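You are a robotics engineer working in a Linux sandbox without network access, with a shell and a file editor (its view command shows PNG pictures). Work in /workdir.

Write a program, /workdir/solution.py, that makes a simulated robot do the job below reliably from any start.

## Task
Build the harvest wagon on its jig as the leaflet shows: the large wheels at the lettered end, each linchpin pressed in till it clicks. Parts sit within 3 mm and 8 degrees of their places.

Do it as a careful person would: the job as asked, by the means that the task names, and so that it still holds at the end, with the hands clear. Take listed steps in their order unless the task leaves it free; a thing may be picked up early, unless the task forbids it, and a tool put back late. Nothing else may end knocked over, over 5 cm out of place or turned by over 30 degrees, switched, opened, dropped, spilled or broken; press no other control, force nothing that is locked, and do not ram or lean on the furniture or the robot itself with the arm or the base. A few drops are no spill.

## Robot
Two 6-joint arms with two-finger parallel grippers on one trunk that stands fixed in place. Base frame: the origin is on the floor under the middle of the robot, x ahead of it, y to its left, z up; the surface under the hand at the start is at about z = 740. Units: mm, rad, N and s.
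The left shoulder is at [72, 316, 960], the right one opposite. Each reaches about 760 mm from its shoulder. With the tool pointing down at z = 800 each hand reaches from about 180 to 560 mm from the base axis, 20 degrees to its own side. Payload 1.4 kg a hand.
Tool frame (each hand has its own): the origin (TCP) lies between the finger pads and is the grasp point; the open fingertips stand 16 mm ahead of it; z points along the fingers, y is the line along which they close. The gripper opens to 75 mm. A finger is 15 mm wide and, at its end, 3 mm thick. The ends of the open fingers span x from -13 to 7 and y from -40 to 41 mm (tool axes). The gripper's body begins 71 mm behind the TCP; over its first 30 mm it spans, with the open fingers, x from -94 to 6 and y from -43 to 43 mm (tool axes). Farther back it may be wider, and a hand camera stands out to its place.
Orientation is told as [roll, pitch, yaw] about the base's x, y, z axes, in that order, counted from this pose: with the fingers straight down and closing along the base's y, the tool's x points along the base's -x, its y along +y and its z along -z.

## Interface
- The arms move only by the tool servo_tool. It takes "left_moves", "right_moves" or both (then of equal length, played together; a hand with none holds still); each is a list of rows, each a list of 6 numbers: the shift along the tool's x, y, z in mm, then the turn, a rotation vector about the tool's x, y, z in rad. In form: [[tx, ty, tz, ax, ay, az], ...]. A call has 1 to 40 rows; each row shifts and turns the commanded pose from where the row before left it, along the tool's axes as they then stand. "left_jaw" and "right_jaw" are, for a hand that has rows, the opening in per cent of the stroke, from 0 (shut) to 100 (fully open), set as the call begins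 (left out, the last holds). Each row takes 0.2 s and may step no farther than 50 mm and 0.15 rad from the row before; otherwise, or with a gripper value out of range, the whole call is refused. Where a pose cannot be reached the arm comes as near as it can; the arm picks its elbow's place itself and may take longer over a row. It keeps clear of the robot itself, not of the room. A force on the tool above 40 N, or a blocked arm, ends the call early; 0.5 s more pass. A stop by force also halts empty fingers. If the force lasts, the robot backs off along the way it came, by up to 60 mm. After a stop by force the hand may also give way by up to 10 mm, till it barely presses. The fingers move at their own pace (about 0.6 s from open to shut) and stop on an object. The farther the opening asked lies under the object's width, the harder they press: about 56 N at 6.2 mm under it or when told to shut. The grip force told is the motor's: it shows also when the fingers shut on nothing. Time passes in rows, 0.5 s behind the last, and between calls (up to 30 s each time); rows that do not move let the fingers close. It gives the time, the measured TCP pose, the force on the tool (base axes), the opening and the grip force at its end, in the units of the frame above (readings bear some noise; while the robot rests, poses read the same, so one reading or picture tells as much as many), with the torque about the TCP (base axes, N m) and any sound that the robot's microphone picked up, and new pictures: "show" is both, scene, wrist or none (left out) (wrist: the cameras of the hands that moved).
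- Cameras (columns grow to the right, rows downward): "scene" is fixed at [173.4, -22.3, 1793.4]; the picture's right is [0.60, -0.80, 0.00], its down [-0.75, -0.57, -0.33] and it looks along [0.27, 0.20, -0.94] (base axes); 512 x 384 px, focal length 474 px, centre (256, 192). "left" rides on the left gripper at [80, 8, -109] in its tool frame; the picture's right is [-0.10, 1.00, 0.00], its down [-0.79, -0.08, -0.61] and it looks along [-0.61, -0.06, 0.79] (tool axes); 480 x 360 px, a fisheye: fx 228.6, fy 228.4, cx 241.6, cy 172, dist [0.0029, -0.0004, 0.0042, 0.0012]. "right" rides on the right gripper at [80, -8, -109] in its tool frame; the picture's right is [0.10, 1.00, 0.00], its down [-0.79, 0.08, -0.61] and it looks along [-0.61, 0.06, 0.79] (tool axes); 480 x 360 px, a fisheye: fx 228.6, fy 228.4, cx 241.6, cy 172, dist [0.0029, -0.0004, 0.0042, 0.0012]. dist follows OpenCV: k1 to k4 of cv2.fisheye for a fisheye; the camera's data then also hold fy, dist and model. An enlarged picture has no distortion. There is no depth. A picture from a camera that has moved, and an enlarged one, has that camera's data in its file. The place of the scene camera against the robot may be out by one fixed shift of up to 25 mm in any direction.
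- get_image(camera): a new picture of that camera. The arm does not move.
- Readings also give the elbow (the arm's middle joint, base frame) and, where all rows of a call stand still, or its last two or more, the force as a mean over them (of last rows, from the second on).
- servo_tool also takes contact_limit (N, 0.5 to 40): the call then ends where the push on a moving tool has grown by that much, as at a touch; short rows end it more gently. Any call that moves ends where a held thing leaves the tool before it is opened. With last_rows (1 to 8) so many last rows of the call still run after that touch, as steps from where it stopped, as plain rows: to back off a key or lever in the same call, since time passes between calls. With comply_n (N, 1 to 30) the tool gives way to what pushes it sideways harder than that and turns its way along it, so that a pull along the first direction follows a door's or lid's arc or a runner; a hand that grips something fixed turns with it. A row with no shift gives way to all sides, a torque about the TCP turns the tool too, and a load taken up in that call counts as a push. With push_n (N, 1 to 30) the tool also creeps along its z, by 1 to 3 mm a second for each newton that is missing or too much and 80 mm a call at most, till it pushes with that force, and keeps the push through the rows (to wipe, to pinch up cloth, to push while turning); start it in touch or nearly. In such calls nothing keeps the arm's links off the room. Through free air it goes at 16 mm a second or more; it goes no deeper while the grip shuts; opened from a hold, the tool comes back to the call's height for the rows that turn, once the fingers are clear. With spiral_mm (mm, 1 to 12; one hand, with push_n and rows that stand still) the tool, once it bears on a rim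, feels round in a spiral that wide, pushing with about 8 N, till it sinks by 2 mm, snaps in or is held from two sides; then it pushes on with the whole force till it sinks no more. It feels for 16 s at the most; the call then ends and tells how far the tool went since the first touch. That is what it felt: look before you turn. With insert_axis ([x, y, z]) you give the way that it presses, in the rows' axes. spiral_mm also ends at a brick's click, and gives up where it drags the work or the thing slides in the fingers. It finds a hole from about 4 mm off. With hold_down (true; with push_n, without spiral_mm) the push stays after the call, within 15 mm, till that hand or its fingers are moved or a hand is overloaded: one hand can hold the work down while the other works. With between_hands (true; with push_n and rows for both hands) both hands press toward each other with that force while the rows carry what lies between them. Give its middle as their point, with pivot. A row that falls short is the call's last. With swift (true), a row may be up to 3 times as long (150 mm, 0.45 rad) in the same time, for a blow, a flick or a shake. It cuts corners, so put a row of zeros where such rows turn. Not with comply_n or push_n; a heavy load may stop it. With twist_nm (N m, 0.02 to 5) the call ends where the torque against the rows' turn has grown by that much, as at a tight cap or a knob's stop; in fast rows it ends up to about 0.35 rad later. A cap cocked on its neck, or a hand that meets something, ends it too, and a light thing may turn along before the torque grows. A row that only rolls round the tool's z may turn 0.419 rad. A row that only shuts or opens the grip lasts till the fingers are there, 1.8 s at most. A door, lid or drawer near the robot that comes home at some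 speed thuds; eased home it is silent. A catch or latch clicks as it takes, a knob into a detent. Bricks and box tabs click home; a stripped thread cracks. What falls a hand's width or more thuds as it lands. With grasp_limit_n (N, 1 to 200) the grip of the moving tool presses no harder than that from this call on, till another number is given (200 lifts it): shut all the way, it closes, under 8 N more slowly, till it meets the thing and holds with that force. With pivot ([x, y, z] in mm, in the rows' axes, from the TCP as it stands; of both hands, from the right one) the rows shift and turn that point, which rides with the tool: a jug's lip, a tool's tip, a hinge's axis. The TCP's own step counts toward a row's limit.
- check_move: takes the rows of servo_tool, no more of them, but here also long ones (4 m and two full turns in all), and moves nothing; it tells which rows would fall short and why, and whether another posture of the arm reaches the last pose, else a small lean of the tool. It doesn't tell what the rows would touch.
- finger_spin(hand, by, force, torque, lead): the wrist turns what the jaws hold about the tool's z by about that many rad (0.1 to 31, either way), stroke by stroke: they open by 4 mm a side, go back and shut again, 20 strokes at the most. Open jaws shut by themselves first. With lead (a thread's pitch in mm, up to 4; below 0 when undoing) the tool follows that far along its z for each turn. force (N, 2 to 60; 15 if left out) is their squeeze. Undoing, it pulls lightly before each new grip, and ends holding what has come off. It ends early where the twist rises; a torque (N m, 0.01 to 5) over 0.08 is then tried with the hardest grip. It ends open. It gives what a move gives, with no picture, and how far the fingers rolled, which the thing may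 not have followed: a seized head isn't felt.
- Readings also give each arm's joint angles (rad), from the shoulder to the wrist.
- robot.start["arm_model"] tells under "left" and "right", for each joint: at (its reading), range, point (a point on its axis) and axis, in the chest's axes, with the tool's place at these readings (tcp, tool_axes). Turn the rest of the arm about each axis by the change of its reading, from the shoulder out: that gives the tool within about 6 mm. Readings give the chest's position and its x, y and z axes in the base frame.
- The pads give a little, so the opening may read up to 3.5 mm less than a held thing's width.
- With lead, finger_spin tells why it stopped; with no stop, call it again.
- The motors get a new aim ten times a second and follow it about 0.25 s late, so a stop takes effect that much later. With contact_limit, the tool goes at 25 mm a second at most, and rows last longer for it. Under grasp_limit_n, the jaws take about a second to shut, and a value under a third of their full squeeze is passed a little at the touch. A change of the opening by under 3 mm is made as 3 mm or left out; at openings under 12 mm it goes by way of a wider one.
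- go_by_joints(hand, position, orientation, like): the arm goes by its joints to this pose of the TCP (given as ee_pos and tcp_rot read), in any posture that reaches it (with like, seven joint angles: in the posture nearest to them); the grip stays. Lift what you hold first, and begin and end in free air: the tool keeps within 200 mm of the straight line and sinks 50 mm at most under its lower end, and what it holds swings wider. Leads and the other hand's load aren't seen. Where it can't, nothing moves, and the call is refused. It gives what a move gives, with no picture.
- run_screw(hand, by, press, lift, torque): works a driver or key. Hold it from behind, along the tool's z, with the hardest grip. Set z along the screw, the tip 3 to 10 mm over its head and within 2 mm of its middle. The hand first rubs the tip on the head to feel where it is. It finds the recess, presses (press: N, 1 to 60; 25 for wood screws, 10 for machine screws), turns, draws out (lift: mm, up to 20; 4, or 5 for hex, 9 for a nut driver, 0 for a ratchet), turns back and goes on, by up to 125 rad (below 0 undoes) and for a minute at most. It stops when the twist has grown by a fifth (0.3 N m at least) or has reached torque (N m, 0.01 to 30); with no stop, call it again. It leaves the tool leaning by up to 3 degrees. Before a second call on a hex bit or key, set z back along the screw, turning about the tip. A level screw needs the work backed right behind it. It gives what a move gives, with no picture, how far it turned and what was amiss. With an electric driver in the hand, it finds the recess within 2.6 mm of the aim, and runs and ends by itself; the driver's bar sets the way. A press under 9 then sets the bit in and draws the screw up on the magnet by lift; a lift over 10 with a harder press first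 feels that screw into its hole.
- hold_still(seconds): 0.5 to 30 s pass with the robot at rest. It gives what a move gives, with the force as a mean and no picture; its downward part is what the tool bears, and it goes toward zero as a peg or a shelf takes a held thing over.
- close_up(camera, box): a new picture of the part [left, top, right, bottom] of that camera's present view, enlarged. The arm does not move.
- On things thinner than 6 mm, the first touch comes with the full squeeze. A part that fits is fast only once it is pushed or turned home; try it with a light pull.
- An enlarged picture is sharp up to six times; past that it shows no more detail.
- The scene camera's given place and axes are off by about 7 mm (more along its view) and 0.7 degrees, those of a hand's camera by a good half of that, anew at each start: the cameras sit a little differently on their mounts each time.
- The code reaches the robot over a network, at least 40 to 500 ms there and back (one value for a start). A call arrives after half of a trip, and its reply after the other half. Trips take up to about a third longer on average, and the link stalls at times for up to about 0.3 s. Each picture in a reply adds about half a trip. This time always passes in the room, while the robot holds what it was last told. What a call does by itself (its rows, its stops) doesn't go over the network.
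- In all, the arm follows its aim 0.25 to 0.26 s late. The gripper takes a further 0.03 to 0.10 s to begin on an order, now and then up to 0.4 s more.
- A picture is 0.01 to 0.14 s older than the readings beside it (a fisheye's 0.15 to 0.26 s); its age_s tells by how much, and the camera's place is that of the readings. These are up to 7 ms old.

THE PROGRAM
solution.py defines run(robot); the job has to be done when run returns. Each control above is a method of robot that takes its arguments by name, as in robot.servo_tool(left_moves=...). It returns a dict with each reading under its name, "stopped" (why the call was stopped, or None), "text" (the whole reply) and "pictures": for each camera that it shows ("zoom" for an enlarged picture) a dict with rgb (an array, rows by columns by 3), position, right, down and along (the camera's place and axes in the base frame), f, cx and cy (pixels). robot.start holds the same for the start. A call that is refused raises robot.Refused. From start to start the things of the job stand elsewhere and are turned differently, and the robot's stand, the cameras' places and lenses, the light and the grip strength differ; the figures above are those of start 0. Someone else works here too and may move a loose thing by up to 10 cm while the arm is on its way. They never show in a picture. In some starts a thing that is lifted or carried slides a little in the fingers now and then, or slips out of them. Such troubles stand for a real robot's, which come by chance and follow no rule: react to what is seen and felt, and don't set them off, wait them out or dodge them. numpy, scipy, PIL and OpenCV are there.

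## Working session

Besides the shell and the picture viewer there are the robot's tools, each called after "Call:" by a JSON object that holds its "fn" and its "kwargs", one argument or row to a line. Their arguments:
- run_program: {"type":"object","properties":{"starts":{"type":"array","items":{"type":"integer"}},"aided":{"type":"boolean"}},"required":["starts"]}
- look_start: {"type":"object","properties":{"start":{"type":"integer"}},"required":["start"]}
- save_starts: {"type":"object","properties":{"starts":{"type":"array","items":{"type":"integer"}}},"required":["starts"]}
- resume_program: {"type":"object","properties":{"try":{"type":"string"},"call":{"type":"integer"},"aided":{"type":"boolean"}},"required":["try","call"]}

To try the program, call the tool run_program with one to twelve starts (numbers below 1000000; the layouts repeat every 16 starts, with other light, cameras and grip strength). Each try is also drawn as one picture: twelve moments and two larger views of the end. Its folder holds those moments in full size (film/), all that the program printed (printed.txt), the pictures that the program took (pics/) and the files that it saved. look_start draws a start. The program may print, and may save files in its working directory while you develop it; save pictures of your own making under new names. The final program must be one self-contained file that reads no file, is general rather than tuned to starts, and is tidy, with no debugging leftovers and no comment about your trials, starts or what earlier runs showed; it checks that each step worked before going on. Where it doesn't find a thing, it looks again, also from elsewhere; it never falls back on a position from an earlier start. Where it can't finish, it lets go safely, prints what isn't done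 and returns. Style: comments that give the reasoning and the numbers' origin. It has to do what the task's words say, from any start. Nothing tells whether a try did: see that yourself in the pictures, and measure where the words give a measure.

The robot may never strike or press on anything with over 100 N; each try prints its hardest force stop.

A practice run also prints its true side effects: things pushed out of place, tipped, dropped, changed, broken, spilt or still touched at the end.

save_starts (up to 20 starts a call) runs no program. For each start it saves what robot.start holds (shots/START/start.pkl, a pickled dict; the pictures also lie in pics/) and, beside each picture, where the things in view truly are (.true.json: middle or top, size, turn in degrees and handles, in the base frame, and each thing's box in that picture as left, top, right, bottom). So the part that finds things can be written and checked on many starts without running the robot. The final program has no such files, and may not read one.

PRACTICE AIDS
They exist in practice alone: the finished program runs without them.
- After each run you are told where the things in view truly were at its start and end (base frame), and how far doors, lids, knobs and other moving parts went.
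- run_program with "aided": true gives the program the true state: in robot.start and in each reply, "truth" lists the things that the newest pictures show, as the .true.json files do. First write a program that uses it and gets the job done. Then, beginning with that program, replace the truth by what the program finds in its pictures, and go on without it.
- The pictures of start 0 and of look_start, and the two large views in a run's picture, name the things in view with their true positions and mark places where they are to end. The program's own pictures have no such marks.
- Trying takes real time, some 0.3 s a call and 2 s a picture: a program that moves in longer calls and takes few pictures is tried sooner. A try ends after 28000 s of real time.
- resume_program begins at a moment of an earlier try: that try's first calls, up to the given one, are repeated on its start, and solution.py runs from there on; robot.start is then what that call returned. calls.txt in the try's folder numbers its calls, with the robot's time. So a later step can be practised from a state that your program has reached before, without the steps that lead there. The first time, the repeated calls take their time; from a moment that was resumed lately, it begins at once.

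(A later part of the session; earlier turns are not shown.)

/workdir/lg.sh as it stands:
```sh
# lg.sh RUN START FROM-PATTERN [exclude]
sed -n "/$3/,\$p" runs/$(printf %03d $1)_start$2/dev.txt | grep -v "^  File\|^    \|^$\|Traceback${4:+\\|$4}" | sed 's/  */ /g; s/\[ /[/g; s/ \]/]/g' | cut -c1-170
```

Call:
{"fn": "run_program", "kwargs": {
  "starts": [16,20,21,22,24,25,26,27,28]
}}

```text
start 16: the program ran to its end; ended at 297 s after 149 calls; force stops 0; side effects: wg pin front l is still touched; picture: runs/024_start16/film.png
truly, at the start (base frame, mm): large wheel middle [469.0, 406.0, 775.0], turned 160.0 degrees; small wheel middle [572.0, 368.0, 769.0], turned -20.0 degrees; stake side middle [544.0, 442.0, 769.0], turned -110.0 degrees; large wheel middle [410.0, 33.0, 775.0], turned 178.0 degrees; small wheel middle [520.0, 30.0, 769.0], turned -2.0 degrees; stake side middle [466.0, -28.0, 769.0], turned -92.0 degrees; wagon pumpkin middle [507.0, -170.0, 766.0], turned -131.0 degrees; linchpin middle [299.0, 202.0, 757.0], turned -98.0 degrees; linchpin middle [436.0, 300.0, 745.0], turned -118.0 degrees; linchpin middle [351.0, 225.0, 745.0], turned -82.0 degrees; linchpin middle [321.0, 61.0, 745.0], turned 103.0 degrees; brown kit box inner wall middle [430.0, -318.0, 741.0], turned to 0.0 degrees (shut 90.0, open 0.0); brown kit box wall top middle [430.0, -345.0, 741.0], turned to -0.0 degrees (shut 90.0, open 0.0); brown kit box front wall middle [430.0, -373.0, 741.0], turned to -0.0 degrees (shut 90.0, open 0.0); brown kit box right front ear middle [319.0, -371.0, 741.0], turned to -0.0 degrees (shut 90.0, open 0.0); brown kit box left front ear middle [541.0, -371.0, 741.0], turned to -0.0 degrees (shut 90.0,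 open 0.0)
truly, at the end (base frame, mm): large wheel middle [420.0, 227.0, 776.0], turned 6.0 degrees; small wheel middle [572.0, 367.0, 769.0], turned -21.0 degrees; stake side middle [544.0, 441.0, 769.0], turned -110.0 degrees; large wheel middle [410.0, 33.0, 775.0], turned 178.0 degrees; small wheel middle [520.0, 30.0, 769.0], turned -2.0 degrees; stake side middle [466.0, -28.0, 769.0], turned -92.0 degrees; wagon pumpkin middle [507.0, -170.0, 766.0], turned -131.0 degrees; linchpin middle [299.0, 202.0, 757.0], turned -98.0 degrees; linchpin middle [420.0, 246.0, 788.0], turned 122.0 degrees; linchpin middle [351.0, 225.0, 745.0], turned -82.0 degrees; linchpin middle [321.0, 61.0, 745.0], turned 103.0 degrees; wagon bed middle [509.0, 169.0, 805.0], turned -90.0 degrees; linchpin block middle [296.0, 180.0, 748.0], turned -98.0 degrees; wheel rack middle [467.0, 1.0, 748.0], turned -92.0 degrees; wheel rack middle [533.0, 413.0, 748.0], turned -110.0 degrees; wagon leaflet middle [787.0, 84.0, 873.0], turned -101.0 degrees
truly, parts that move: brown kit box inner wall turns from 90 (shut) to 0 (open) degrees: 0 at the start, 0 to 0 on the way, 0 at the end; brown kit box wall top turns from 90 (shut) to 0 (open) degrees: -0 at the start, -0 to -0 on the way, -0 at the end; brown kit box front wall turns from 90 (shut) to 0 (open) degrees: -0 at the start, -0 to -0 on the way, -0 at the end; brown kit box right front ear turns from 90 (shut) to 0 (open) degrees: -0 at the start, -0 to -0 on the way, -0 at the end; brown kit box left front ear turns from 90 (shut) to 0 (open) degrees: -0 at the start, -0 to -0 on the way, -0 at the end; brown kit box right side turns from 90 (shut) to 0 (open) degrees: 0 at the start, 0 to 0 on the way, 0 at the end
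CRASH <run_path>.Trouble: the right arm stopped: stopped in row 1 (right hand): the arm was blocked (hand on something outside); the commanded pose is now the measured one

start 20: the program ran to its end; ended at 530 s after 278 calls; force stops 0; side effects: wg body is still touched; wg pin front l is still touched; picture: runs/024_start20/film.png
truly, at the start (base frame, mm): large wheel middle [514.0, 443.0, 775.0], turned -160.0 degrees; small wheel middle [618.0, 480.0, 769.0], turned 19.0 degrees; stake side middle [549.0, 519.0, 769.0], turned -70.0 degrees; large wheel middle [426.0, 132.0, 775.0], turned 176.0 degrees; small wheel middle [536.0, 125.0, 769.0], turned -3.0 degrees; stake side middle [481.0, 68.0, 769.0], turned -94.0 degrees; wagon pumpkin middle [479.0, -38.0, 766.0], turned -89.0 degrees; linchpin middle [320.0, 292.0, 757.0], turned -90.0 degrees; linchpin middle [392.0, 416.0, 745.0], turned -149.0 degrees; linchpin middle [285.0, 201.0, 745.0], turned -123.0 degrees; linchpin middle [283.0, 135.0, 745.0], turned -106.0 degrees; brown kit box front wall middle [430.0, -273.0, 741.0], turned to -0.0 degrees (shut 90.0, open 0.0); brown kit box wall top middle [430.0, -245.0, 741.0], turned to -0.0 degrees (shut 90.0, open 0.0); brown kit box middle [430.0, -378.0, 741.0], turned 180.0 degrees; brown kit box right front ear middle [319.0, -271.0, 741.0], turned to -0.0 degrees (shut 90.0, open 0.0); brown kit box inner wall middle [430.0, -218.0, 741.0], turned to 0.0 degrees (shut 90.0, open 0.0)
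truly, at the end (base frame, mm): large wheel middle [418.0, 327.0, 776.0], turned 0.0 degrees; small wheel middle [618.0, 480.0, 769.0], turned 20.0 degrees; stake side middle [549.0, 519.0, 769.0], turned -70.0 degrees; large wheel middle [426.0, 132.0, 775.0], turned 176.0 degrees; small wheel middle [536.0, 125.0, 769.0], turned -3.0 degrees; stake side middle [481.0, 68.0, 769.0], turned -94.0 degrees; wagon pumpkin middle [479.0, -38.0, 766.0], turned -89.0 degrees; linchpin middle [320.0, 292.0, 757.0], turned -90.0 degrees; linchpin middle [417.0, 346.0, 797.0], turned 121.0 degrees; linchpin middle [285.0, 201.0, 745.0], turned -123.0 degrees; linchpin middle [283.0, 135.0, 745.0], turned -106.0 degrees; wagon bed middle [508.0, 270.0, 805.0], turned -90.0 degrees; linchpin block middle [320.0, 270.0, 748.0], turned -90.0 degrees; wheel rack middle [482.0, 98.0, 748.0], turned -94.0 degrees; wheel rack middle [559.0, 491.0, 748.0], turned -70.0 degrees; wagon leaflet middle [812.0, 318.0, 873.0], turned -93.0 degrees
truly, parts that move: brown kit box front wall turns from 90 (shut) to 0 (open) degrees: -0 at the start, -0 to -0 on the way, -0 at the end; brown kit box wall top turns from 90 (shut) to 0 (open) degrees: -0 at the start, -0 to -0 on the way, -0 at the end; brown kit box right front ear turns from 90 (shut) to 0 (open) degrees: -0 at the start, -0 to -0 on the way, -0 at the end; brown kit box inner wall turns from 90 (shut) to 0 (open) degrees: 0 at the start, 0 to 0 on the way, 0 at the end; brown kit box right side turns from 90 (shut) to 0 (open) degrees: 0 at the start, 0 to 0 on the way, 0 at the end; brown kit box right back ear turns from 90 (shut) to 0 (open) degrees: 0 at the start, 0 to 0 on the way, 0 at the end
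CRASH <run_path>.Trouble: the rear left linchpin does not go in

start 21: the program ran to its end; ended at 296 s after 155 calls; force stops 0; side effects: wg pin front l is still touched; picture: runs/024_start21/film.png
truly, at the start (base frame, mm): large wheel middle [359.0, 349.0, 775.0], turned 178.0 degrees; small wheel middle [469.0, 345.0, 769.0], turned -3.0 degrees; stake side middle [419.0, 407.0, 769.0], turned -92.0 degrees; large wheel middle [467.0, 16.0, 775.0], turned -173.0 degrees; small wheel middle [576.0, 30.0, 769.0], turned 7.0 degrees; stake side middle [532.0, -36.0, 769.0], turned -83.0 degrees; wagon pumpkin middle [728.0, 72.0, 766.0], turned 176.0 degrees; linchpin middle [321.0, 200.0, 745.0], turned 77.0 degrees; linchpin middle [447.0, 291.0, 745.0], turned -178.0 degrees; linchpin middle [305.0, 151.0, 745.0], turned 103.0 degrees; linchpin middle [387.0, 15.0, 745.0], turned 13.0 degrees; brown kit box right front ear middle [369.0, -371.0, 741.0], turned to -0.0 degrees (shut 90.0, open 0.0); brown kit box inner wall middle [480.0, -318.0, 741.0], turned to 0.0 degrees (shut 90.0, open 0.0); brown kit box wall top middle [480.0, -345.0, 741.0], turned to -0.0 degrees (shut 90.0, open 0.0); brown kit box front wall middle [480.0, -373.0, 741.0], turned to -0.0 degrees (shut 90.0, open 0.0); brown kit box right side middle [369.0, -478.0, 741.0], turned to 0.0 degrees (shut 90.0, open 0.0)
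truly, at the end (base frame, mm): large wheel middle [469.0, 227.0, 776.0], turned 1.0 degrees; small wheel middle [469.0, 344.0, 769.0], turned -3.0 degrees; stake side middle [419.0, 406.0, 769.0], turned -92.0 degrees; large wheel middle [467.0, 16.0, 775.0], turned -173.0 degrees; small wheel middle [576.0, 30.0, 769.0], turned 7.0 degrees; stake side middle [532.0, -36.0, 769.0], turned -83.0 degrees; wagon pumpkin middle [728.0, 72.0, 766.0], turned 176.0 degrees; linchpin middle [321.0, 200.0, 745.0], turned 77.0 degrees; linchpin middle [469.0, 246.0, 787.0], turned 117.0 degrees; linchpin middle [305.0, 151.0, 745.0], turned 103.0 degrees; linchpin middle [387.0, 15.0, 745.0], turned 13.0 degrees; wagon bed middle [558.0, 169.0, 805.0], turned -90.0 degrees; linchpin block middle [370.0, 170.0, 748.0], turned -90.0 degrees; wheel rack middle [418.0, 377.0, 748.0], turned -92.0 degrees; wheel rack middle [528.0, -7.0, 748.0], turned -83.0 degrees; wagon leaflet middle [880.0, 182.0, 873.0], turned -91.0 degrees
truly, parts that move: brown kit box right front ear turns from 90 (shut) to 0 (open) degrees: -0 at the start, -0 to -0 on the way, -0 at the end; brown kit box inner wall turns from 90 (shut) to 0 (open) degrees: 0 at the start, 0 to 0 on the way, 0 at the end; brown kit box wall top turns from 90 (shut) to 0 (open) degrees: -0 at the start, -0 to -0 on the way, -0 at the end; brown kit box front wall turns from 90 (shut) to 0 (open) degrees: -0 at the start, -0 to -0 on the way, -0 at the end; brown kit box right side turns from 90 (shut) to 0 (open) degrees: 0 at the start, 0 to 0 on the way, 0 at the end
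CRASH <run_path>.Trouble: the right arm stopped: stopped in row 2 (right hand): the arm was blocked (hand on something outside); the commanded pose is now the measured one

start 22: the program ran to its end; ended at 163 s after 97 calls; force stops 0; side effects: none; picture: runs/024_start22/film.png
truly, at the start (base frame, mm): large wheel middle [331.0, 103.0, 775.0], turned -174.0 degrees; small wheel middle [441.0, 114.0, 769.0], turned 6.0 degrees; stake side middle [383.0, 169.0, 769.0], turned -84.0 degrees; large wheel middle [324.0, -194.0, 775.0], turned -178.0 degrees; small wheel middle [434.0, -190.0, 769.0], turned 2.0 degrees; stake side middle [384.0, -252.0, 769.0], turned -88.0 degrees; wagon pumpkin middle [591.0, -276.0, 766.0], turned -6.0 degrees; linchpin middle [230.0, 120.0, 745.0], turned 28.0 degrees; linchpin middle [231.0, 79.0, 745.0], turned 137.0 degrees; linchpin middle [216.0, -92.0, 745.0], turned 137.0 degrees; linchpin middle [246.0, -161.0, 745.0], turned 35.0 degrees; linchpin block middle [270.0, -30.0, 748.0], turned -90.0 degrees; wheel rack middle [383.0, -222.0, 748.0], turned -88.0 degrees; wagon bed middle [457.0, -30.0, 805.0], turned -90.0 degrees; wheel rack middle [386.0, 139.0, 748.0], turned -84.0 degrees
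truly, at the end (base frame, mm): large wheel middle [367.0, 26.0, 776.0], turned 1.0 degrees; small wheel middle [441.0, 114.0, 769.0], turned 6.0 degrees; stake side middle [383.0, 168.0, 769.0], turned -84.0 degrees; large wheel middle [324.0, -194.0, 775.0], turned -178.0 degrees; small wheel middle [434.0, -190.0, 769.0], turned 2.0 degrees; stake side middle [384.0, -252.0, 769.0], turned -88.0 degrees; wagon pumpkin middle [591.0, -276.0, 766.0], turned -6.0 degrees; linchpin middle [230.0, 120.0, 745.0], turned 28.0 degrees; linchpin middle [231.0, 79.0, 745.0], turned 137.0 degrees; linchpin middle [216.0, -92.0, 745.0], turned 137.0 degrees; linchpin middle [246.0, -161.0, 745.0], turned 35.0 degrees; wagon bed middle [457.0, -30.0, 805.0], turned -89.0 degrees; linchpin block middle [270.0, -30.0, 748.0], turned -90.0 degrees; wheel rack middle [386.0, 138.0, 748.0], turned -84.0 degrees; wheel rack middle [383.0, -222.0, 748.0], turned -88.0 degrees; wagon leaflet middle [772.0, -80.0, 873.0], turned -89.0 degrees
truly, parts that move: brown kit box inner wall turns from 90 (shut) to 0 (open) degrees: 0 at the start, 0 to 0 on the way, 0 at the end; brown kit box right front ear turns from 90 (shut) to 0 (open) degrees: -0 at the start, -0 to -0 on the way, -0 at the end; brown kit box wall top turns from 90 (shut) to 0 (open) degrees: -0 at the start, -0 to -0 on the way, -0 at the end; brown kit box front wall turns from 90 (shut) to 0 (open) degrees: -0 at the start, -0 to -0 on the way, -0 at the end
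CRASH <run_path>.Trouble: the linchpin cannot be brought to its place

start 24: the program ran to its end; ended at 155 s after 93 calls; force stops 0; side effects: none; picture: runs/024_start24/film.png
truly, at the start (base frame, mm): large wheel middle [412.0, 443.0, 775.0], turned -160.0 degrees; small wheel middle [515.0, 481.0, 769.0], turned 20.0 degrees; stake side middle [445.0, 519.0, 769.0], turned -70.0 degrees; large wheel middle [447.0, 87.0, 775.0], turned -168.0 degrees; small wheel middle [554.0, 110.0, 769.0], turned 12.0 degrees; stake side middle [516.0, 41.0, 769.0], turned -78.0 degrees; wagon pumpkin middle [729.0, 36.0, 766.0], turned 10.0 degrees; linchpin middle [331.0, 284.0, 745.0], turned -42.0 degrees; linchpin middle [335.0, 380.0, 745.0], turned 164.0 degrees; linchpin middle [410.0, 290.0, 745.0], turned 90.0 degrees; linchpin middle [342.0, 152.0, 745.0], turned 94.0 degrees; brown kit box right front ear middle [369.0, -271.0, 741.0], turned to -0.0 degrees (shut 90.0, open 0.0); brown kit box right side middle [369.0, -378.0, 741.0], turned to 0.0 degrees (shut 90.0, open 0.0); brown kit box front wall middle [480.0, -273.0, 741.0], turned to -0.0 degrees (shut 90.0, open 0.0); brown kit box wall top middle [480.0, -245.0, 741.0], turned to -0.0 degrees (shut 90.0, open 0.0); brown kit box middle [480.0, -378.0, 741.0], turned 180.0 degrees
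truly, at the end (base frame, mm): large wheel middle [468.0, 326.0, 775.0], turned 0.0 degrees; small wheel middle [515.0, 481.0, 769.0], turned 20.0 degrees; stake side middle [445.0, 519.0, 769.0], turned -70.0 degrees; large wheel middle [447.0, 87.0, 775.0], turned -168.0 degrees; small wheel middle [554.0, 110.0, 769.0], turned 12.0 degrees; stake side middle [516.0, 41.0, 769.0], turned -78.0 degrees; wagon pumpkin middle [729.0, 36.0, 766.0], turned 10.0 degrees; linchpin middle [331.0, 284.0, 745.0], turned -42.0 degrees; linchpin middle [335.0, 380.0, 745.0], turned 164.0 degrees; linchpin middle [410.0, 290.0, 745.0], turned 90.0 degrees; linchpin middle [342.0, 152.0, 745.0], turned 94.0 degrees; wagon bed middle [558.0, 270.0, 805.0], turned -90.0 degrees; linchpin block middle [370.0, 270.0, 748.0], turned -90.0 degrees; wheel rack middle [456.0, 491.0, 748.0], turned -70.0 degrees; wheel rack middle [510.0, 70.0, 748.0], turned -78.0 degrees; brown kit box right front ear middle [369.0, -271.0, 741.0], turned to -0.0 degrees (shut 90.0, open 0.0)
truly, parts that move: brown kit box right front ear turns from 90 (shut) to 0 (open) degrees: -0 at the start, -0 to -0 on the way, -0 at the end; brown kit box right side turns from 90 (shut) to 0 (open) degrees: 0 at the start, 0 to 0 on the way, 0 at the end; brown kit box front wall turns from 90 (shut) to 0 (open) degrees: -0 at the start, -0 to -0 on the way, -0 at the end; brown kit box wall top turns from 90 (shut) to 0 (open) degrees: -0 at the start, -0 to -0 on the way, -0 at the end; brown kit box right back ear turns from 90 (shut) to 0 (open) degrees: 0 at the start, 0 to 0 on the way, 0 at the end; brown kit box inner wall turns from 90 (shut) to 0 (open) degrees: 0 at the start, 0 to 0 on the way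, 0 at the end
CRASH <run_path>.Trouble: the linchpin cannot be brought to its place

start 25: the program ran to its end; ended at 309 s after 157 calls; force stops 0; side effects: wg body is still touched; wg pin rear l is still touched; picture: runs/024_start25/film.png
truly, at the start (base frame, mm): large wheel middle [468.0, 234.0, 775.0], turned 173.0 degrees; small wheel middle [577.0, 222.0, 769.0], turned -7.0 degrees; stake side middle [532.0, 287.0, 769.0], turned -97.0 degrees; large wheel middle [389.0, -66.0, 775.0], turned 172.0 degrees; small wheel middle [498.0, -82.0, 769.0], turned -8.0 degrees; stake side middle [438.0, -134.0, 769.0], turned -98.0 degrees; wagon pumpkin middle [610.0, -155.0, 766.0], turned -173.0 degrees; linchpin middle [316.0, 224.0, 745.0], turned 47.0 degrees; linchpin middle [366.0, 261.0, 745.0], turned -129.0 degrees; linchpin middle [261.0, 26.0, 745.0], turned 169.0 degrees; linchpin middle [288.0, -73.0, 745.0], turned -131.0 degrees; brown kit box right front ear middle [319.0, -471.0, 741.0], turned to -0.0 degrees (shut 90.0, open 0.0); brown kit box inner wall middle [430.0, -418.0, 741.0], turned to 0.0 degrees (shut 90.0, open 0.0); brown kit box wall top middle [430.0, -445.0, 741.0], turned to -0.0 degrees (shut 90.0, open 0.0); brown kit box front wall middle [430.0, -473.0, 741.0], turned to -0.0 degrees (shut 90.0, open 0.0); linchpin block middle [320.0, 70.0, 748.0], turned -90.0 degrees
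truly, at the end (base frame, mm): large wheel middle [419.0, 128.0, 786.0], turned 153.0 degrees; small wheel middle [577.0, 222.0, 769.0], turned -6.0 degrees; stake side middle [532.0, 287.0, 769.0], turned -97.0 degrees; large wheel middle [389.0, -66.0, 775.0], turned 172.0 degrees; small wheel middle [498.0, -82.0, 769.0], turned -8.0 degrees; stake side middle [438.0, -134.0, 769.0], turned -98.0 degrees; wagon pumpkin middle [610.0, -155.0, 766.0], turned -173.0 degrees; linchpin middle [419.0, 146.0, 799.0], turned 121.0 degrees; linchpin middle [366.0, 261.0, 745.0], turned -129.0 degrees; linchpin middle [261.0, 26.0, 745.0], turned 169.0 degrees; linchpin middle [288.0, -73.0, 745.0], turned -131.0 degrees; wagon bed middle [508.0, 68.0, 808.0], turned -90.0 degrees; linchpin block middle [320.0, 70.0, 748.0], turned -90.0 degrees; wheel rack middle [442.0, -104.0, 748.0], turned -98.0 degrees; wheel rack middle [529.0, 257.0, 748.0], turned -97.0 degrees; wagon leaflet middle [818.0, 7.0, 873.0], turned -91.0 degrees
truly, parts that move: brown kit box right front ear turns from 90 (shut) to 0 (open) degrees: -0 at the start, -0 to -0 on the way, -0 at the end; brown kit box inner wall turns from 90 (shut) to 0 (open) degrees: 0 at the start, 0 to 0 on the way, 0 at the end; brown kit box wall top turns from 90 (shut) to 0 (open) degrees: -0 at the start, -0 to -0 on the way, -0 at the end; brown kit box front wall turns from 90 (shut) to 0 (open) degrees: -0 at the start, -0 to -0 on the way, -0 at the end; brown kit box right side turns from 90 (shut) to 0 (open) degrees: 0 at the start, 0 to 0 on the way, 0 at the end
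CRASH <run_path>.Trouble: the wagon is not seen well enough

start 26: the program ran to its end; ended at 534 s after 272 calls; force stops 0; side effects: wg body is still touched; wg pin front l is still touched; picture: runs/024_start26/film.png
truly, at the start (base frame, mm): large wheel middle [429.0, 314.0, 775.0], turned -169.0 degrees; small wheel middle [537.0, 335.0, 769.0], turned 11.0 degrees; stake side middle [475.0, 384.0, 769.0], turned -79.0 degrees; large wheel middle [326.0, -37.0, 775.0], turned -179.0 degrees; small wheel middle [436.0, -35.0, 769.0], turned 1.0 degrees; stake side middle [385.0, -96.0, 769.0], turned -89.0 degrees; wagon pumpkin middle [441.0, -204.0, 766.0], turned -84.0 degrees; linchpin middle [357.0, 167.0, 745.0], turned -54.0 degrees; linchpin middle [383.0, 235.0, 745.0], turned -25.0 degrees; linchpin middle [261.0, 110.0, 745.0], turned -128.0 degrees; linchpin middle [267.0, 51.0, 745.0], turned 92.0 degrees; wheel rack middle [385.0, -66.0, 748.0], turned -89.0 degrees; linchpin block middle [320.0, 120.0, 748.0], turned -90.0 degrees; wagon bed middle [508.0, 120.0, 805.0], turned -90.0 degrees; wheel rack middle [481.0, 354.0, 748.0], turned -79.0 degrees; brown kit box inner wall middle [430.0, -368.0, 741.0], turned to 0.0 degrees (shut 90.0, open 0.0)
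truly, at the end (base frame, mm): large wheel middle [419.0, 177.0, 775.0], turned 180.0 degrees; small wheel middle [537.0, 335.0, 769.0], turned 12.0 degrees; stake side middle [475.0, 384.0, 769.0], turned -79.0 degrees; large wheel middle [326.0, -37.0, 775.0], turned -179.0 degrees; small wheel middle [436.0, -35.0, 769.0], turned 1.0 degrees; stake side middle [385.0, -96.0, 769.0], turned -89.0 degrees; wagon pumpkin middle [441.0, -204.0, 766.0], turned -84.0 degrees; linchpin middle [357.0, 167.0, 745.0], turned -54.0 degrees; linchpin middle [418.0, 197.0, 797.0], turned 70.0 degrees; linchpin middle [261.0, 110.0, 745.0], turned -128.0 degrees; linchpin middle [267.0, 51.0, 745.0], turned 92.0 degrees; wagon bed middle [508.0, 120.0, 805.0], turned -90.0 degrees; linchpin block middle [320.0, 120.0, 748.0], turned -90.0 degrees; wheel rack middle [481.0, 354.0, 748.0], turned -79.0 degrees; wheel rack middle [385.0, -66.0, 748.0], turned -89.0 degrees; wagon leaflet middle [769.0, 161.0, 873.0], turned -87.0 degrees
truly, parts that move: brown kit box inner wall turns from 90 (shut) to 0 (open) degrees: 0 at the start, 0 to 0 on the way, 0 at the end; brown kit box right front ear turns from 90 (shut) to 0 (open) degrees: -0 at the start, -0 to -0 on the way, -0 at the end; brown kit box wall top turns from 90 (shut) to 0 (open) degrees: -0 at the start, -0 to -0 on the way, -0 at the end; brown kit box front wall turns from 90 (shut) to 0 (open) degrees: -0 at the start, -0 to -0 on the way, -0 at the end; brown kit box right side turns from 90 (shut) to 0 (open) degrees: 0 at the start, 0 to 0 on the way, 0 at the end
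CRASH <run_path>.Trouble: the rear left linchpin does not go in

start 27: the program ran to its end; ended at 359 s after 185 calls; force stops 0; side effects: wg pin front l is still touched; picture: runs/024_start27/film.png
truly, at the start (base frame, mm): large wheel middle [376.0, 319.0, 775.0], turned -171.0 degrees; small wheel middle [485.0, 335.0, 769.0], turned 8.0 degrees; stake side middle [425.0, 387.0, 769.0], turned -82.0 degrees; large wheel middle [454.0, -6.0, 775.0], turned 160.0 degrees; small wheel middle [558.0, -44.0, 769.0], turned -20.0 degrees; stake side middle [488.0, -82.0, 769.0], turned -110.0 degrees; wagon pumpkin middle [695.0, 20.0, 766.0], turned 164.0 degrees; linchpin middle [334.0, 199.0, 745.0], turned 43.0 degrees; linchpin middle [381.0, 237.0, 757.0], turned -89.0 degrees; linchpin middle [382.0, 149.0, 757.0], turned -89.0 degrees; linchpin middle [321.0, 53.0, 745.0], turned 56.0 degrees; brown kit box right front ear middle [369.0, -371.0, 741.0], turned to -0.0 degrees (shut 90.0, open 0.0); linchpin block middle [382.0, 171.0, 748.0], turned -89.0 degrees; brown kit box right side middle [369.0, -478.0, 741.0], turned to 0.0 degrees (shut 90.0, open 0.0); wheel rack middle [429.0, 357.0, 748.0], turned -82.0 degrees; brown kit box front wall middle [480.0, -373.0, 741.0], turned to -0.0 degrees (shut 90.0, open 0.0)
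truly, at the end (base frame, mm): large wheel middle [466.0, 227.0, 776.0], turned -180.0 degrees; small wheel middle [485.0, 335.0, 769.0], turned 8.0 degrees; stake side middle [425.0, 387.0, 769.0], turned -82.0 degrees; large wheel middle [454.0, -6.0, 775.0], turned 160.0 degrees; small wheel middle [558.0, -44.0, 769.0], turned -20.0 degrees; stake side middle [488.0, -82.0, 769.0], turned -110.0 degrees; wagon pumpkin middle [695.0, 20.0, 766.0], turned 164.0 degrees; linchpin middle [334.0, 199.0, 745.0], turned 43.0 degrees; linchpin middle [466.0, 246.0, 787.0], turned -40.0 degrees; linchpin middle [382.0, 149.0, 757.0], turned -89.0 degrees; linchpin middle [321.0, 53.0, 745.0], turned 56.0 degrees; wagon bed middle [556.0, 170.0, 805.0], turned -89.0 degrees; wheel rack middle [429.0, 357.0, 748.0], turned -82.0 degrees; linchpin block middle [381.0, 171.0, 748.0], turned -89.0 degrees; wheel rack middle [498.0, -54.0, 748.0], turned -110.0 degrees; wagon leaflet middle [864.0, 168.0, 873.0], turned -88.0 degrees
truly, parts that move: brown kit box right front ear turns from 90 (shut) to 0 (open) degrees: -0 at the start, -0 to -0 on the way, -0 at the end; brown kit box right side turns from 90 (shut) to 0 (open) degrees: 0 at the start, 0 to 0 on the way, 0 at the end; brown kit box front wall turns from 90 (shut) to 0 (open) degrees: -0 at the start, -0 to -0 on the way, -0 at the end; brown kit box wall top turns from 90 (shut) to 0 (open) degrees: -0 at the start, -0 to -0 on the way, -0 at the end; brown kit box inner wall turns from 90 (shut) to 0 (open) degrees: 0 at the start, 0 to 0 on the way, 0 at the end
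CRASH <run_path>.Trouble: the right arm stopped: stopped in row 1 (right hand): the arm was blocked (hand on something outside); the commanded pose is now the measured one

start 28: the program ran to its end; ended at 221 s after 107 calls; force stops 0; side effects: wg pin front r is still touched; picture: runs/024_start28/film.png
truly, at the start (base frame, mm): large wheel middle [396.0, 152.0, 775.0], turned -173.0 degrees; small wheel middle [505.0, 166.0, 769.0], turned 7.0 degrees; stake side middle [446.0, 219.0, 769.0], turned -83.0 degrees; large wheel middle [336.0, -201.0, 775.0], turned 178.0 degrees; small wheel middle [446.0, -204.0, 769.0], turned -1.0 degrees; stake side middle [393.0, -263.0, 769.0], turned -92.0 degrees; wagon pumpkin middle [560.0, -184.0, 766.0], turned 16.0 degrees; linchpin middle [301.0, 139.0, 745.0], turned 78.0 degrees; linchpin middle [224.0, 102.0, 745.0], turned -117.0 degrees; linchpin middle [232.0, -173.0, 745.0], turned 89.0 degrees; linchpin middle [308.0, 2.0, 745.0], turned -67.0 degrees; linchpin block middle [270.0, -30.0, 748.0], turned -90.0 degrees; wagon bed middle [458.0, -30.0, 805.0], turned -90.0 degrees; wheel rack middle [450.0, 189.0, 748.0], turned -83.0 degrees; wheel rack middle [394.0, -233.0, 748.0], turned -92.0 degrees
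truly, at the end (base frame, mm): large wheel middle [367.0, 26.0, 776.0], turned 0.0 degrees; small wheel middle [505.0, 166.0, 769.0], turned 6.0 degrees; stake side middle [446.0, 219.0, 769.0], turned -83.0 degrees; large wheel middle [336.0, -201.0, 775.0], turned 178.0 degrees; small wheel middle [446.0, -204.0, 769.0], turned -1.0 degrees; stake side middle [393.0, -263.0, 769.0], turned -92.0 degrees; wagon pumpkin middle [560.0, -184.0, 766.0], turned 16.0 degrees; linchpin middle [301.0, 139.0, 745.0], turned 78.0 degrees; linchpin middle [224.0, 102.0, 745.0], turned -117.0 degrees; linchpin middle [232.0, -173.0, 745.0], turned 89.0 degrees; linchpin middle [363.0, 29.0, 890.0], turned -15.0 degrees; wagon bed middle [457.0, -30.0, 805.0], turned -89.0 degrees; linchpin block middle [270.0, -30.0, 748.0], turned -90.0 degrees; wheel rack middle [450.0, 189.0, 748.0], turned -83.0 degrees; wheel rack middle [394.0, -233.0, 748.0], turned -92.0 degrees; wagon leaflet middle [753.0, -37.0, 873.0], turned -93.0 degrees
truly, parts that move: brown kit box inner wall turns from 90 (shut) to 0 (open) degrees: 0 at the start, 0 to 0 on the way, 0 at the end; brown kit box right front ear turns from 90 (shut) to 0 (open) degrees: -0 at the start, -0 to -0 on the way, -0 at the end; brown kit box wall top turns from 90 (shut) to 0 (open) degrees: -0 at the start, -0 to -0 on the way, -0 at the end; brown kit box front wall turns from 90 (shut) to 0 (open) degrees: -0 at the start, -0 to -0 on the way, -0 at the end; brown kit box right side turns from 90 (shut) to 0 (open) degrees: 0 at the start, 0 to 0 on the way, 0 at the end
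CRASH <run_path>.Trouble: the left hand does not see the linchpin
```

```bash
cd /workdir; ./lg.sh 24 16 'steady' 'settle' | head -60; ./lg.sh 24 21 'steady' 'settle\|fit \|grip' | head -50
```

```text
[103 203s] steady right [-15.5 -24. 68.] lean 34.0
[107 213s] fit WAGON look_in pics [107] agree 0.95 n 238/261 move [0.44 -0.23 -1.22] [0.1 0.11 0.39] sd [0.37 0.24 0.54]
[111 227s] bear 7 [-14.96 -24.78 69.53] force [7. 6.2 6.4]
[114 231s] fit WAGON look_in pics [113, 114] agree 0.80 n 188/357 move [-0.73 0.23 1.23] [0.08 -0.29 0.54] sd [0.41 0.99 0.31]
[114 231s] fit PIN check_grip pics [114] agree 0.92 n 12/13 move [0. 0.03 0.12] [0.44 0.18 -0.] sd [0.9 1.66 0.26]
[114 231s] grip [1.85 -0.05 14.05] [0.18 0.19 -0.31]
[118 241s] fit WAGON look_in pics [117, 118] agree 0.92 n 195/215 move [0.1 -1.12 -0.03] [0. -0.09 0.16] sd [0.49 1.04 0.14]
[119 241s] fit WAGON look_in pics [119] agree 0.94 n 224/253 move [-1.67 -2.21 -3.23] [-0.61 0.03 0.06] sd [0.58 0.36 0.46]
[120 241s] fit PIN check_grip pics [118, 120] agree 0.86 n 46/56 move [0.84 -1.76 -0.02] [0.11 0.19 0.] sd [0.15 0.26 0.15]
[120 241s] grip [0.89 -0.2 15.75] [0.23 0.37 -0.41]
[120 241s] miss [-0.65 -0.89 0.] short 18.49 tilt [0.01 0.52 -0.19]
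[121 250s] miss [-0.3 -1.21 0.] short 8.91 tilt [-1.08 -0.21 -0.13]
[123 250s] fit WAGON look_in pics [122, 123] agree 0.86 n 101/120 move [-0.59 -1.3 -0.61] [0.11 0.1 -0.24] sd [0.51 1.02 0.14]
[123 250s] fit PIN check_grip pics [123] agree 0.54 n 5/12 move [-0.06 0.03 0.1] [0.11 0.1 -0.] sd [0.99 1.73 0.44]
[123 250s] miss [0.3 0.08 0.] short 9.52 tilt [-1.19 -0.31 0.11]
[125 255s] bear 10 [-14.64 -23.66 69.72] force [-2.8 -2.3 10.1]
[126 256s] miss [-0.04 1.27 0.] short 7.19 tilt [-1.52 -0.19 0.08]
[127 257s] bear 13 [-14.12 -24.59 70.] force [7. 5.7 12.4]
[128 258s] miss [-0.05 2.89 0.] short 6.23 tilt [-1.2 -0.23 0.14]
[129 260s] bear 16 [-14.76 -26.3 68.41] force [5. 5. 15.1]
[130 260s] miss [-0.78 4.35 0.] short 2.62 tilt [-0.43 -0.11 0.28]
[132 264s] bear 7 [-14.01 -23.42 70.3] force [-8.1 -6. 6.7]
[132 264s] NOT IN
[132 264s] miss [0.31 1.04 0.] short 5.8 tilt [-1.13 -0.82 -0.17]
[137 275s] fit WAGON look_in pics [136, 137] agree 0.61 n 56/95 move [1.17 -2.91 8.68] [1.53 -0.06 0.19] sd [0.81 2.27 0.41]
[138 275s] fit WAGON look_in pics [138] agree 0.94 n 226/257 move [-0.23 -0.12 8.73] [4.41 0.17 -0.19] sd [0.54 0.28 0.49]
[139 275s] fit PIN check_grip pics [137, 139] agree 0.40 n 9/25 move [1.74 -2.78 0.27] [0.08 0.04 -0.] sd [0.24 0.51 0.43]
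[139 275s] miss [-0.9 5.29 0.] short 7.61 tilt [-0.85 0.02 0.2]
[141 287s] miss [-1.09 3.05 0.] short 1.21 tilt [0.49 0.51 0.64]
[143 287s] fit WAGON look_in pics [142, 143] agree 0.91 n 97/112 move [-1.25 1.98 -5.07] [-0.18 0.1 -0.4] sd [0.58 1.11 0.16]
[143 287s] fit PIN check_grip pics [143] agree 0.72 n 11/18 move [0.07 -0.06 0.09] [0.33 0.17 0.] sd [0.9 1.46 0.34]
[143 287s] miss [0.16 1.1 0.] short 6.29 tilt [0.67 0.41 1.05]
[145 292s] bear 10 [-13.94 -23.82 68.87] force [-7.5 -6.8 9.4]
[146 293s] miss [0.08 0.89 0.] short 1.71 tilt [-0.11 -0.09 0.23]
[147 294s] bear 13 [-14.62 -24.06 69.16] force [6.2 5.4 12.5]
[148 295s] miss [-0.68 1.16 0.] short 0.44 tilt [0.08 0.22 0.38]
[149 296s] TEXT ['stops so far: 1', 'stopped in row 1 (right hand): the arm was blocked (hand on something outside); the commanded pose is now the measured one'] stopped 
<run_path>.Trouble: the right arm stopped: stopped in row 1 (right hand): the arm was blocked (hand on something outside); the commanded pose is now the measured one
[149 296s] real 263 cpu 14 pictures 68
[133 253s] steady right [-15.5 -24. 68.] lean 47.0
[140 272s] bear 7 [-14.7 -24.45 66.83] force [-3.9 -2. 7.3]
[148 281s] miss [0.88 -0.05 0.] short 18.63 tilt [-0.66 -0.73 -0.17]
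[149 289s] miss [0.39 -0.29 0.] short 7.63 tilt [-0.37 0.07 0.13]
[151 289s] miss [0.22 0.18 0.] short 7.95 tilt [-0.37 0.19 0.2]
[153 293s] bear 10 [-13.95 -23.31 68.29] force [-4.9 -2.3 10.2]
[154 294s] miss [-0.82 1.78 0.] short 4.07 tilt [-0.49 0.32 0.68]
[155 296s] TEXT ['stops so far: 1', 'stopped in row 2 (right hand): the arm was blocked (hand on something outside); the commanded pose is now the measured one'] stopped 
<run_path>.Trouble: the right arm stopped: stopped in row 2 (right hand): the arm was blocked (hand on something outside); the commanded pose is now the measured one
[155 296s] real 274 cpu 20 pictures 72
```

```bash
cd /workdir; ./lg.sh 24 27 'steady' 'settle\|fit \|grip' | tail -32;  ./lg.sh 24 25 'steady' 'settle\|grip' | tail -42
```

```text
[161 306s] steady right [-15.5 -24. 68.] lean 47.0
[169 330s] bear 7 [-12.46 -23.2 68.04] force [8.9 5.5 4.6]
[178 343s] miss [0.26 0.5 0.] short 18.39 tilt [-0.71 0.01 0.01]
[179 351s] miss [-0.21 -0.28 0.] short 8.52 tilt [-0.07 -0.18 0.19]
[181 351s] miss [0.01 0.21 0.] short 9.39 tilt [-1.88 0.19 0.27]
[183 356s] bear 10 [-11.83 -23.39 68.25] force [-2.5 -1.1 9.7]
[184 357s] miss [-0.25 1.58 0.] short 4.67 tilt [-0.23 -0.1 0.12]
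[185 358s] TEXT ['stops so far: 1', 'stopped in row 1 (right hand): the arm was blocked (hand on something outside); the commanded pose is now the measured one'] stopped 
<run_path>.Trouble: the right arm stopped: stopped in row 1 (right hand): the arm was blocked (hand on something outside); the commanded pose is now the measured one
[185 358s] real 327 cpu 17 pictures 87
[111 220s] steady right [-15.5 -24. 68.] lean 30.0
[115 229s] fit WAGON look_in pics [115] agree 0.95 n 231/263 move [0.39 -0.63 0.16] [0.18 0.03 0.13] sd [0.27 0.25 0.58]
[118 240s] bear 7 [-14.79 -24.46 67.16] force [0.9 1.3 6.1]
[121 244s] fit WAGON look_in pics [120, 121] agree 0.86 n 278/437 move [-1.06 0.26 0.98] [0.04 -0.21 0.29] sd [0.33 0.69 0.2]
[125 254s] fit WAGON look_in pics [124, 125] agree 0.93 n 286/313 move [-0.01 -1.22 0.05] [-0.06 -0.03 0.17] sd [0.4 0.7 0.11]
[126 254s] fit WAGON look_in pics [126] agree 0.88 n 202/254 move [-0.27 -1.62 -3.06] [-0.43 0.15 0.07] sd [0.5 0.31 0.51]
[127 254s] miss [-0.02 1.1 0.] short 17.22 tilt [0.6 0.37 -0.18]
[128 263s] miss [0.21 -0.59 0.] short 10.73 tilt [-1.11 -0.36 -0.27]
[130 263s] fit WAGON look_in pics [129, 130] agree 0.85 n 196/221 move [-0.13 -0.26 -0.64] [0.21 0.13 -0.36] sd [0.36 0.69 0.13]
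[130 263s] miss [0.35 -0.33 0.] short 11.37 tilt [-1.32 -0.49 0.09]
[130 263s] NOT IN
[130 263s] miss [0.35 -0.33 0.] short 11.37 tilt [-1.32 -0.49 0.09]
[134 270s] fit WAGON look_in pics [133, 134] agree 0.92 n 272/303 move [0.66 0.42 0.45] [-0.17 -0.09 0.23] sd [0.39 0.74 0.11]
[135 270s] fit WAGON look_in pics [135] agree 0.91 n 212/253 move [0.07 -0.15 0.07] [-0.08 0.07 -0.08] sd [0.54 0.36 0.5]
[136 270s] miss [0.18 -0.22 0.] short 18.25 tilt [0.14 -0.16 -0.16]
[137 279s] miss [-0.16 -1.31 0.] short 8.89 tilt [-0.92 -0.32 -0.3]
[139 279s] fit WAGON look_in pics [138, 139] agree 0.88 n 190/212 move [-0.74 -0.39 -0.61] [0.08 0.03 -0.25] sd [0.42 0.78 0.13]
[139 279s] miss [0.59 -0.93 0.] short 9.5 tilt [-1. -0.35 -0.04]
[141 284s] bear 10 [-15. -23.27 68.95] force [6.5 2.8 10.4]
[142 285s] miss [0.2 -0.28 0.] short 6.53 tilt [-1.4 -0.43 -0.07]
[143 286s] bear 13 [-14.47 -24.17 68.25] force [0.9 1.3 13.4]
[144 287s] miss [0.08 1.53 0.] short 4.57 tilt [-1.17 -0.26 0.28]
[145 288s] bear 16 [-14.59 -24.29 67.34] force [5.5 3.9 14.9]
[146 290s] miss [-1.43 0.77 0.] short 2.86 tilt [-0.84 0.23 0.35]
[147 290s] bear 19 [-15.36 -24.34 66.73] force [3.6 1.4 17.]
[148 292s] miss [-2.63 0.66 0.] short 1.36 tilt [-0.83 0.46 0.4]
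[149 293s] bear 22 [-16.36 -24.54 65.1] force [-5.5 -1.8 21.2]
[150 294s] miss [-5.95 0.95 0.] short -1.05 tilt [-0.73 1.34 0.43]
[152 298s] bear 7 [-14.84 -22.98 69.54] force [-6.5 -3.1 7.2]
[152 298s] NOT IN
[152 298s] miss [0.59 -0.02 0.] short 4.63 tilt [-1.1 -0.49 0.21]
[157 308s] fit WAGON look_in pics [156, 157] agree 0.17 n 52/307 move [1.03 -2.14 1.05] [0.02 0.25 -0.44] sd [0.78 1.63 0.34]
<run_path>.Trouble: the wagon is not seen well enough
[157 308s] real 281 cpu 17 pictures 82
```

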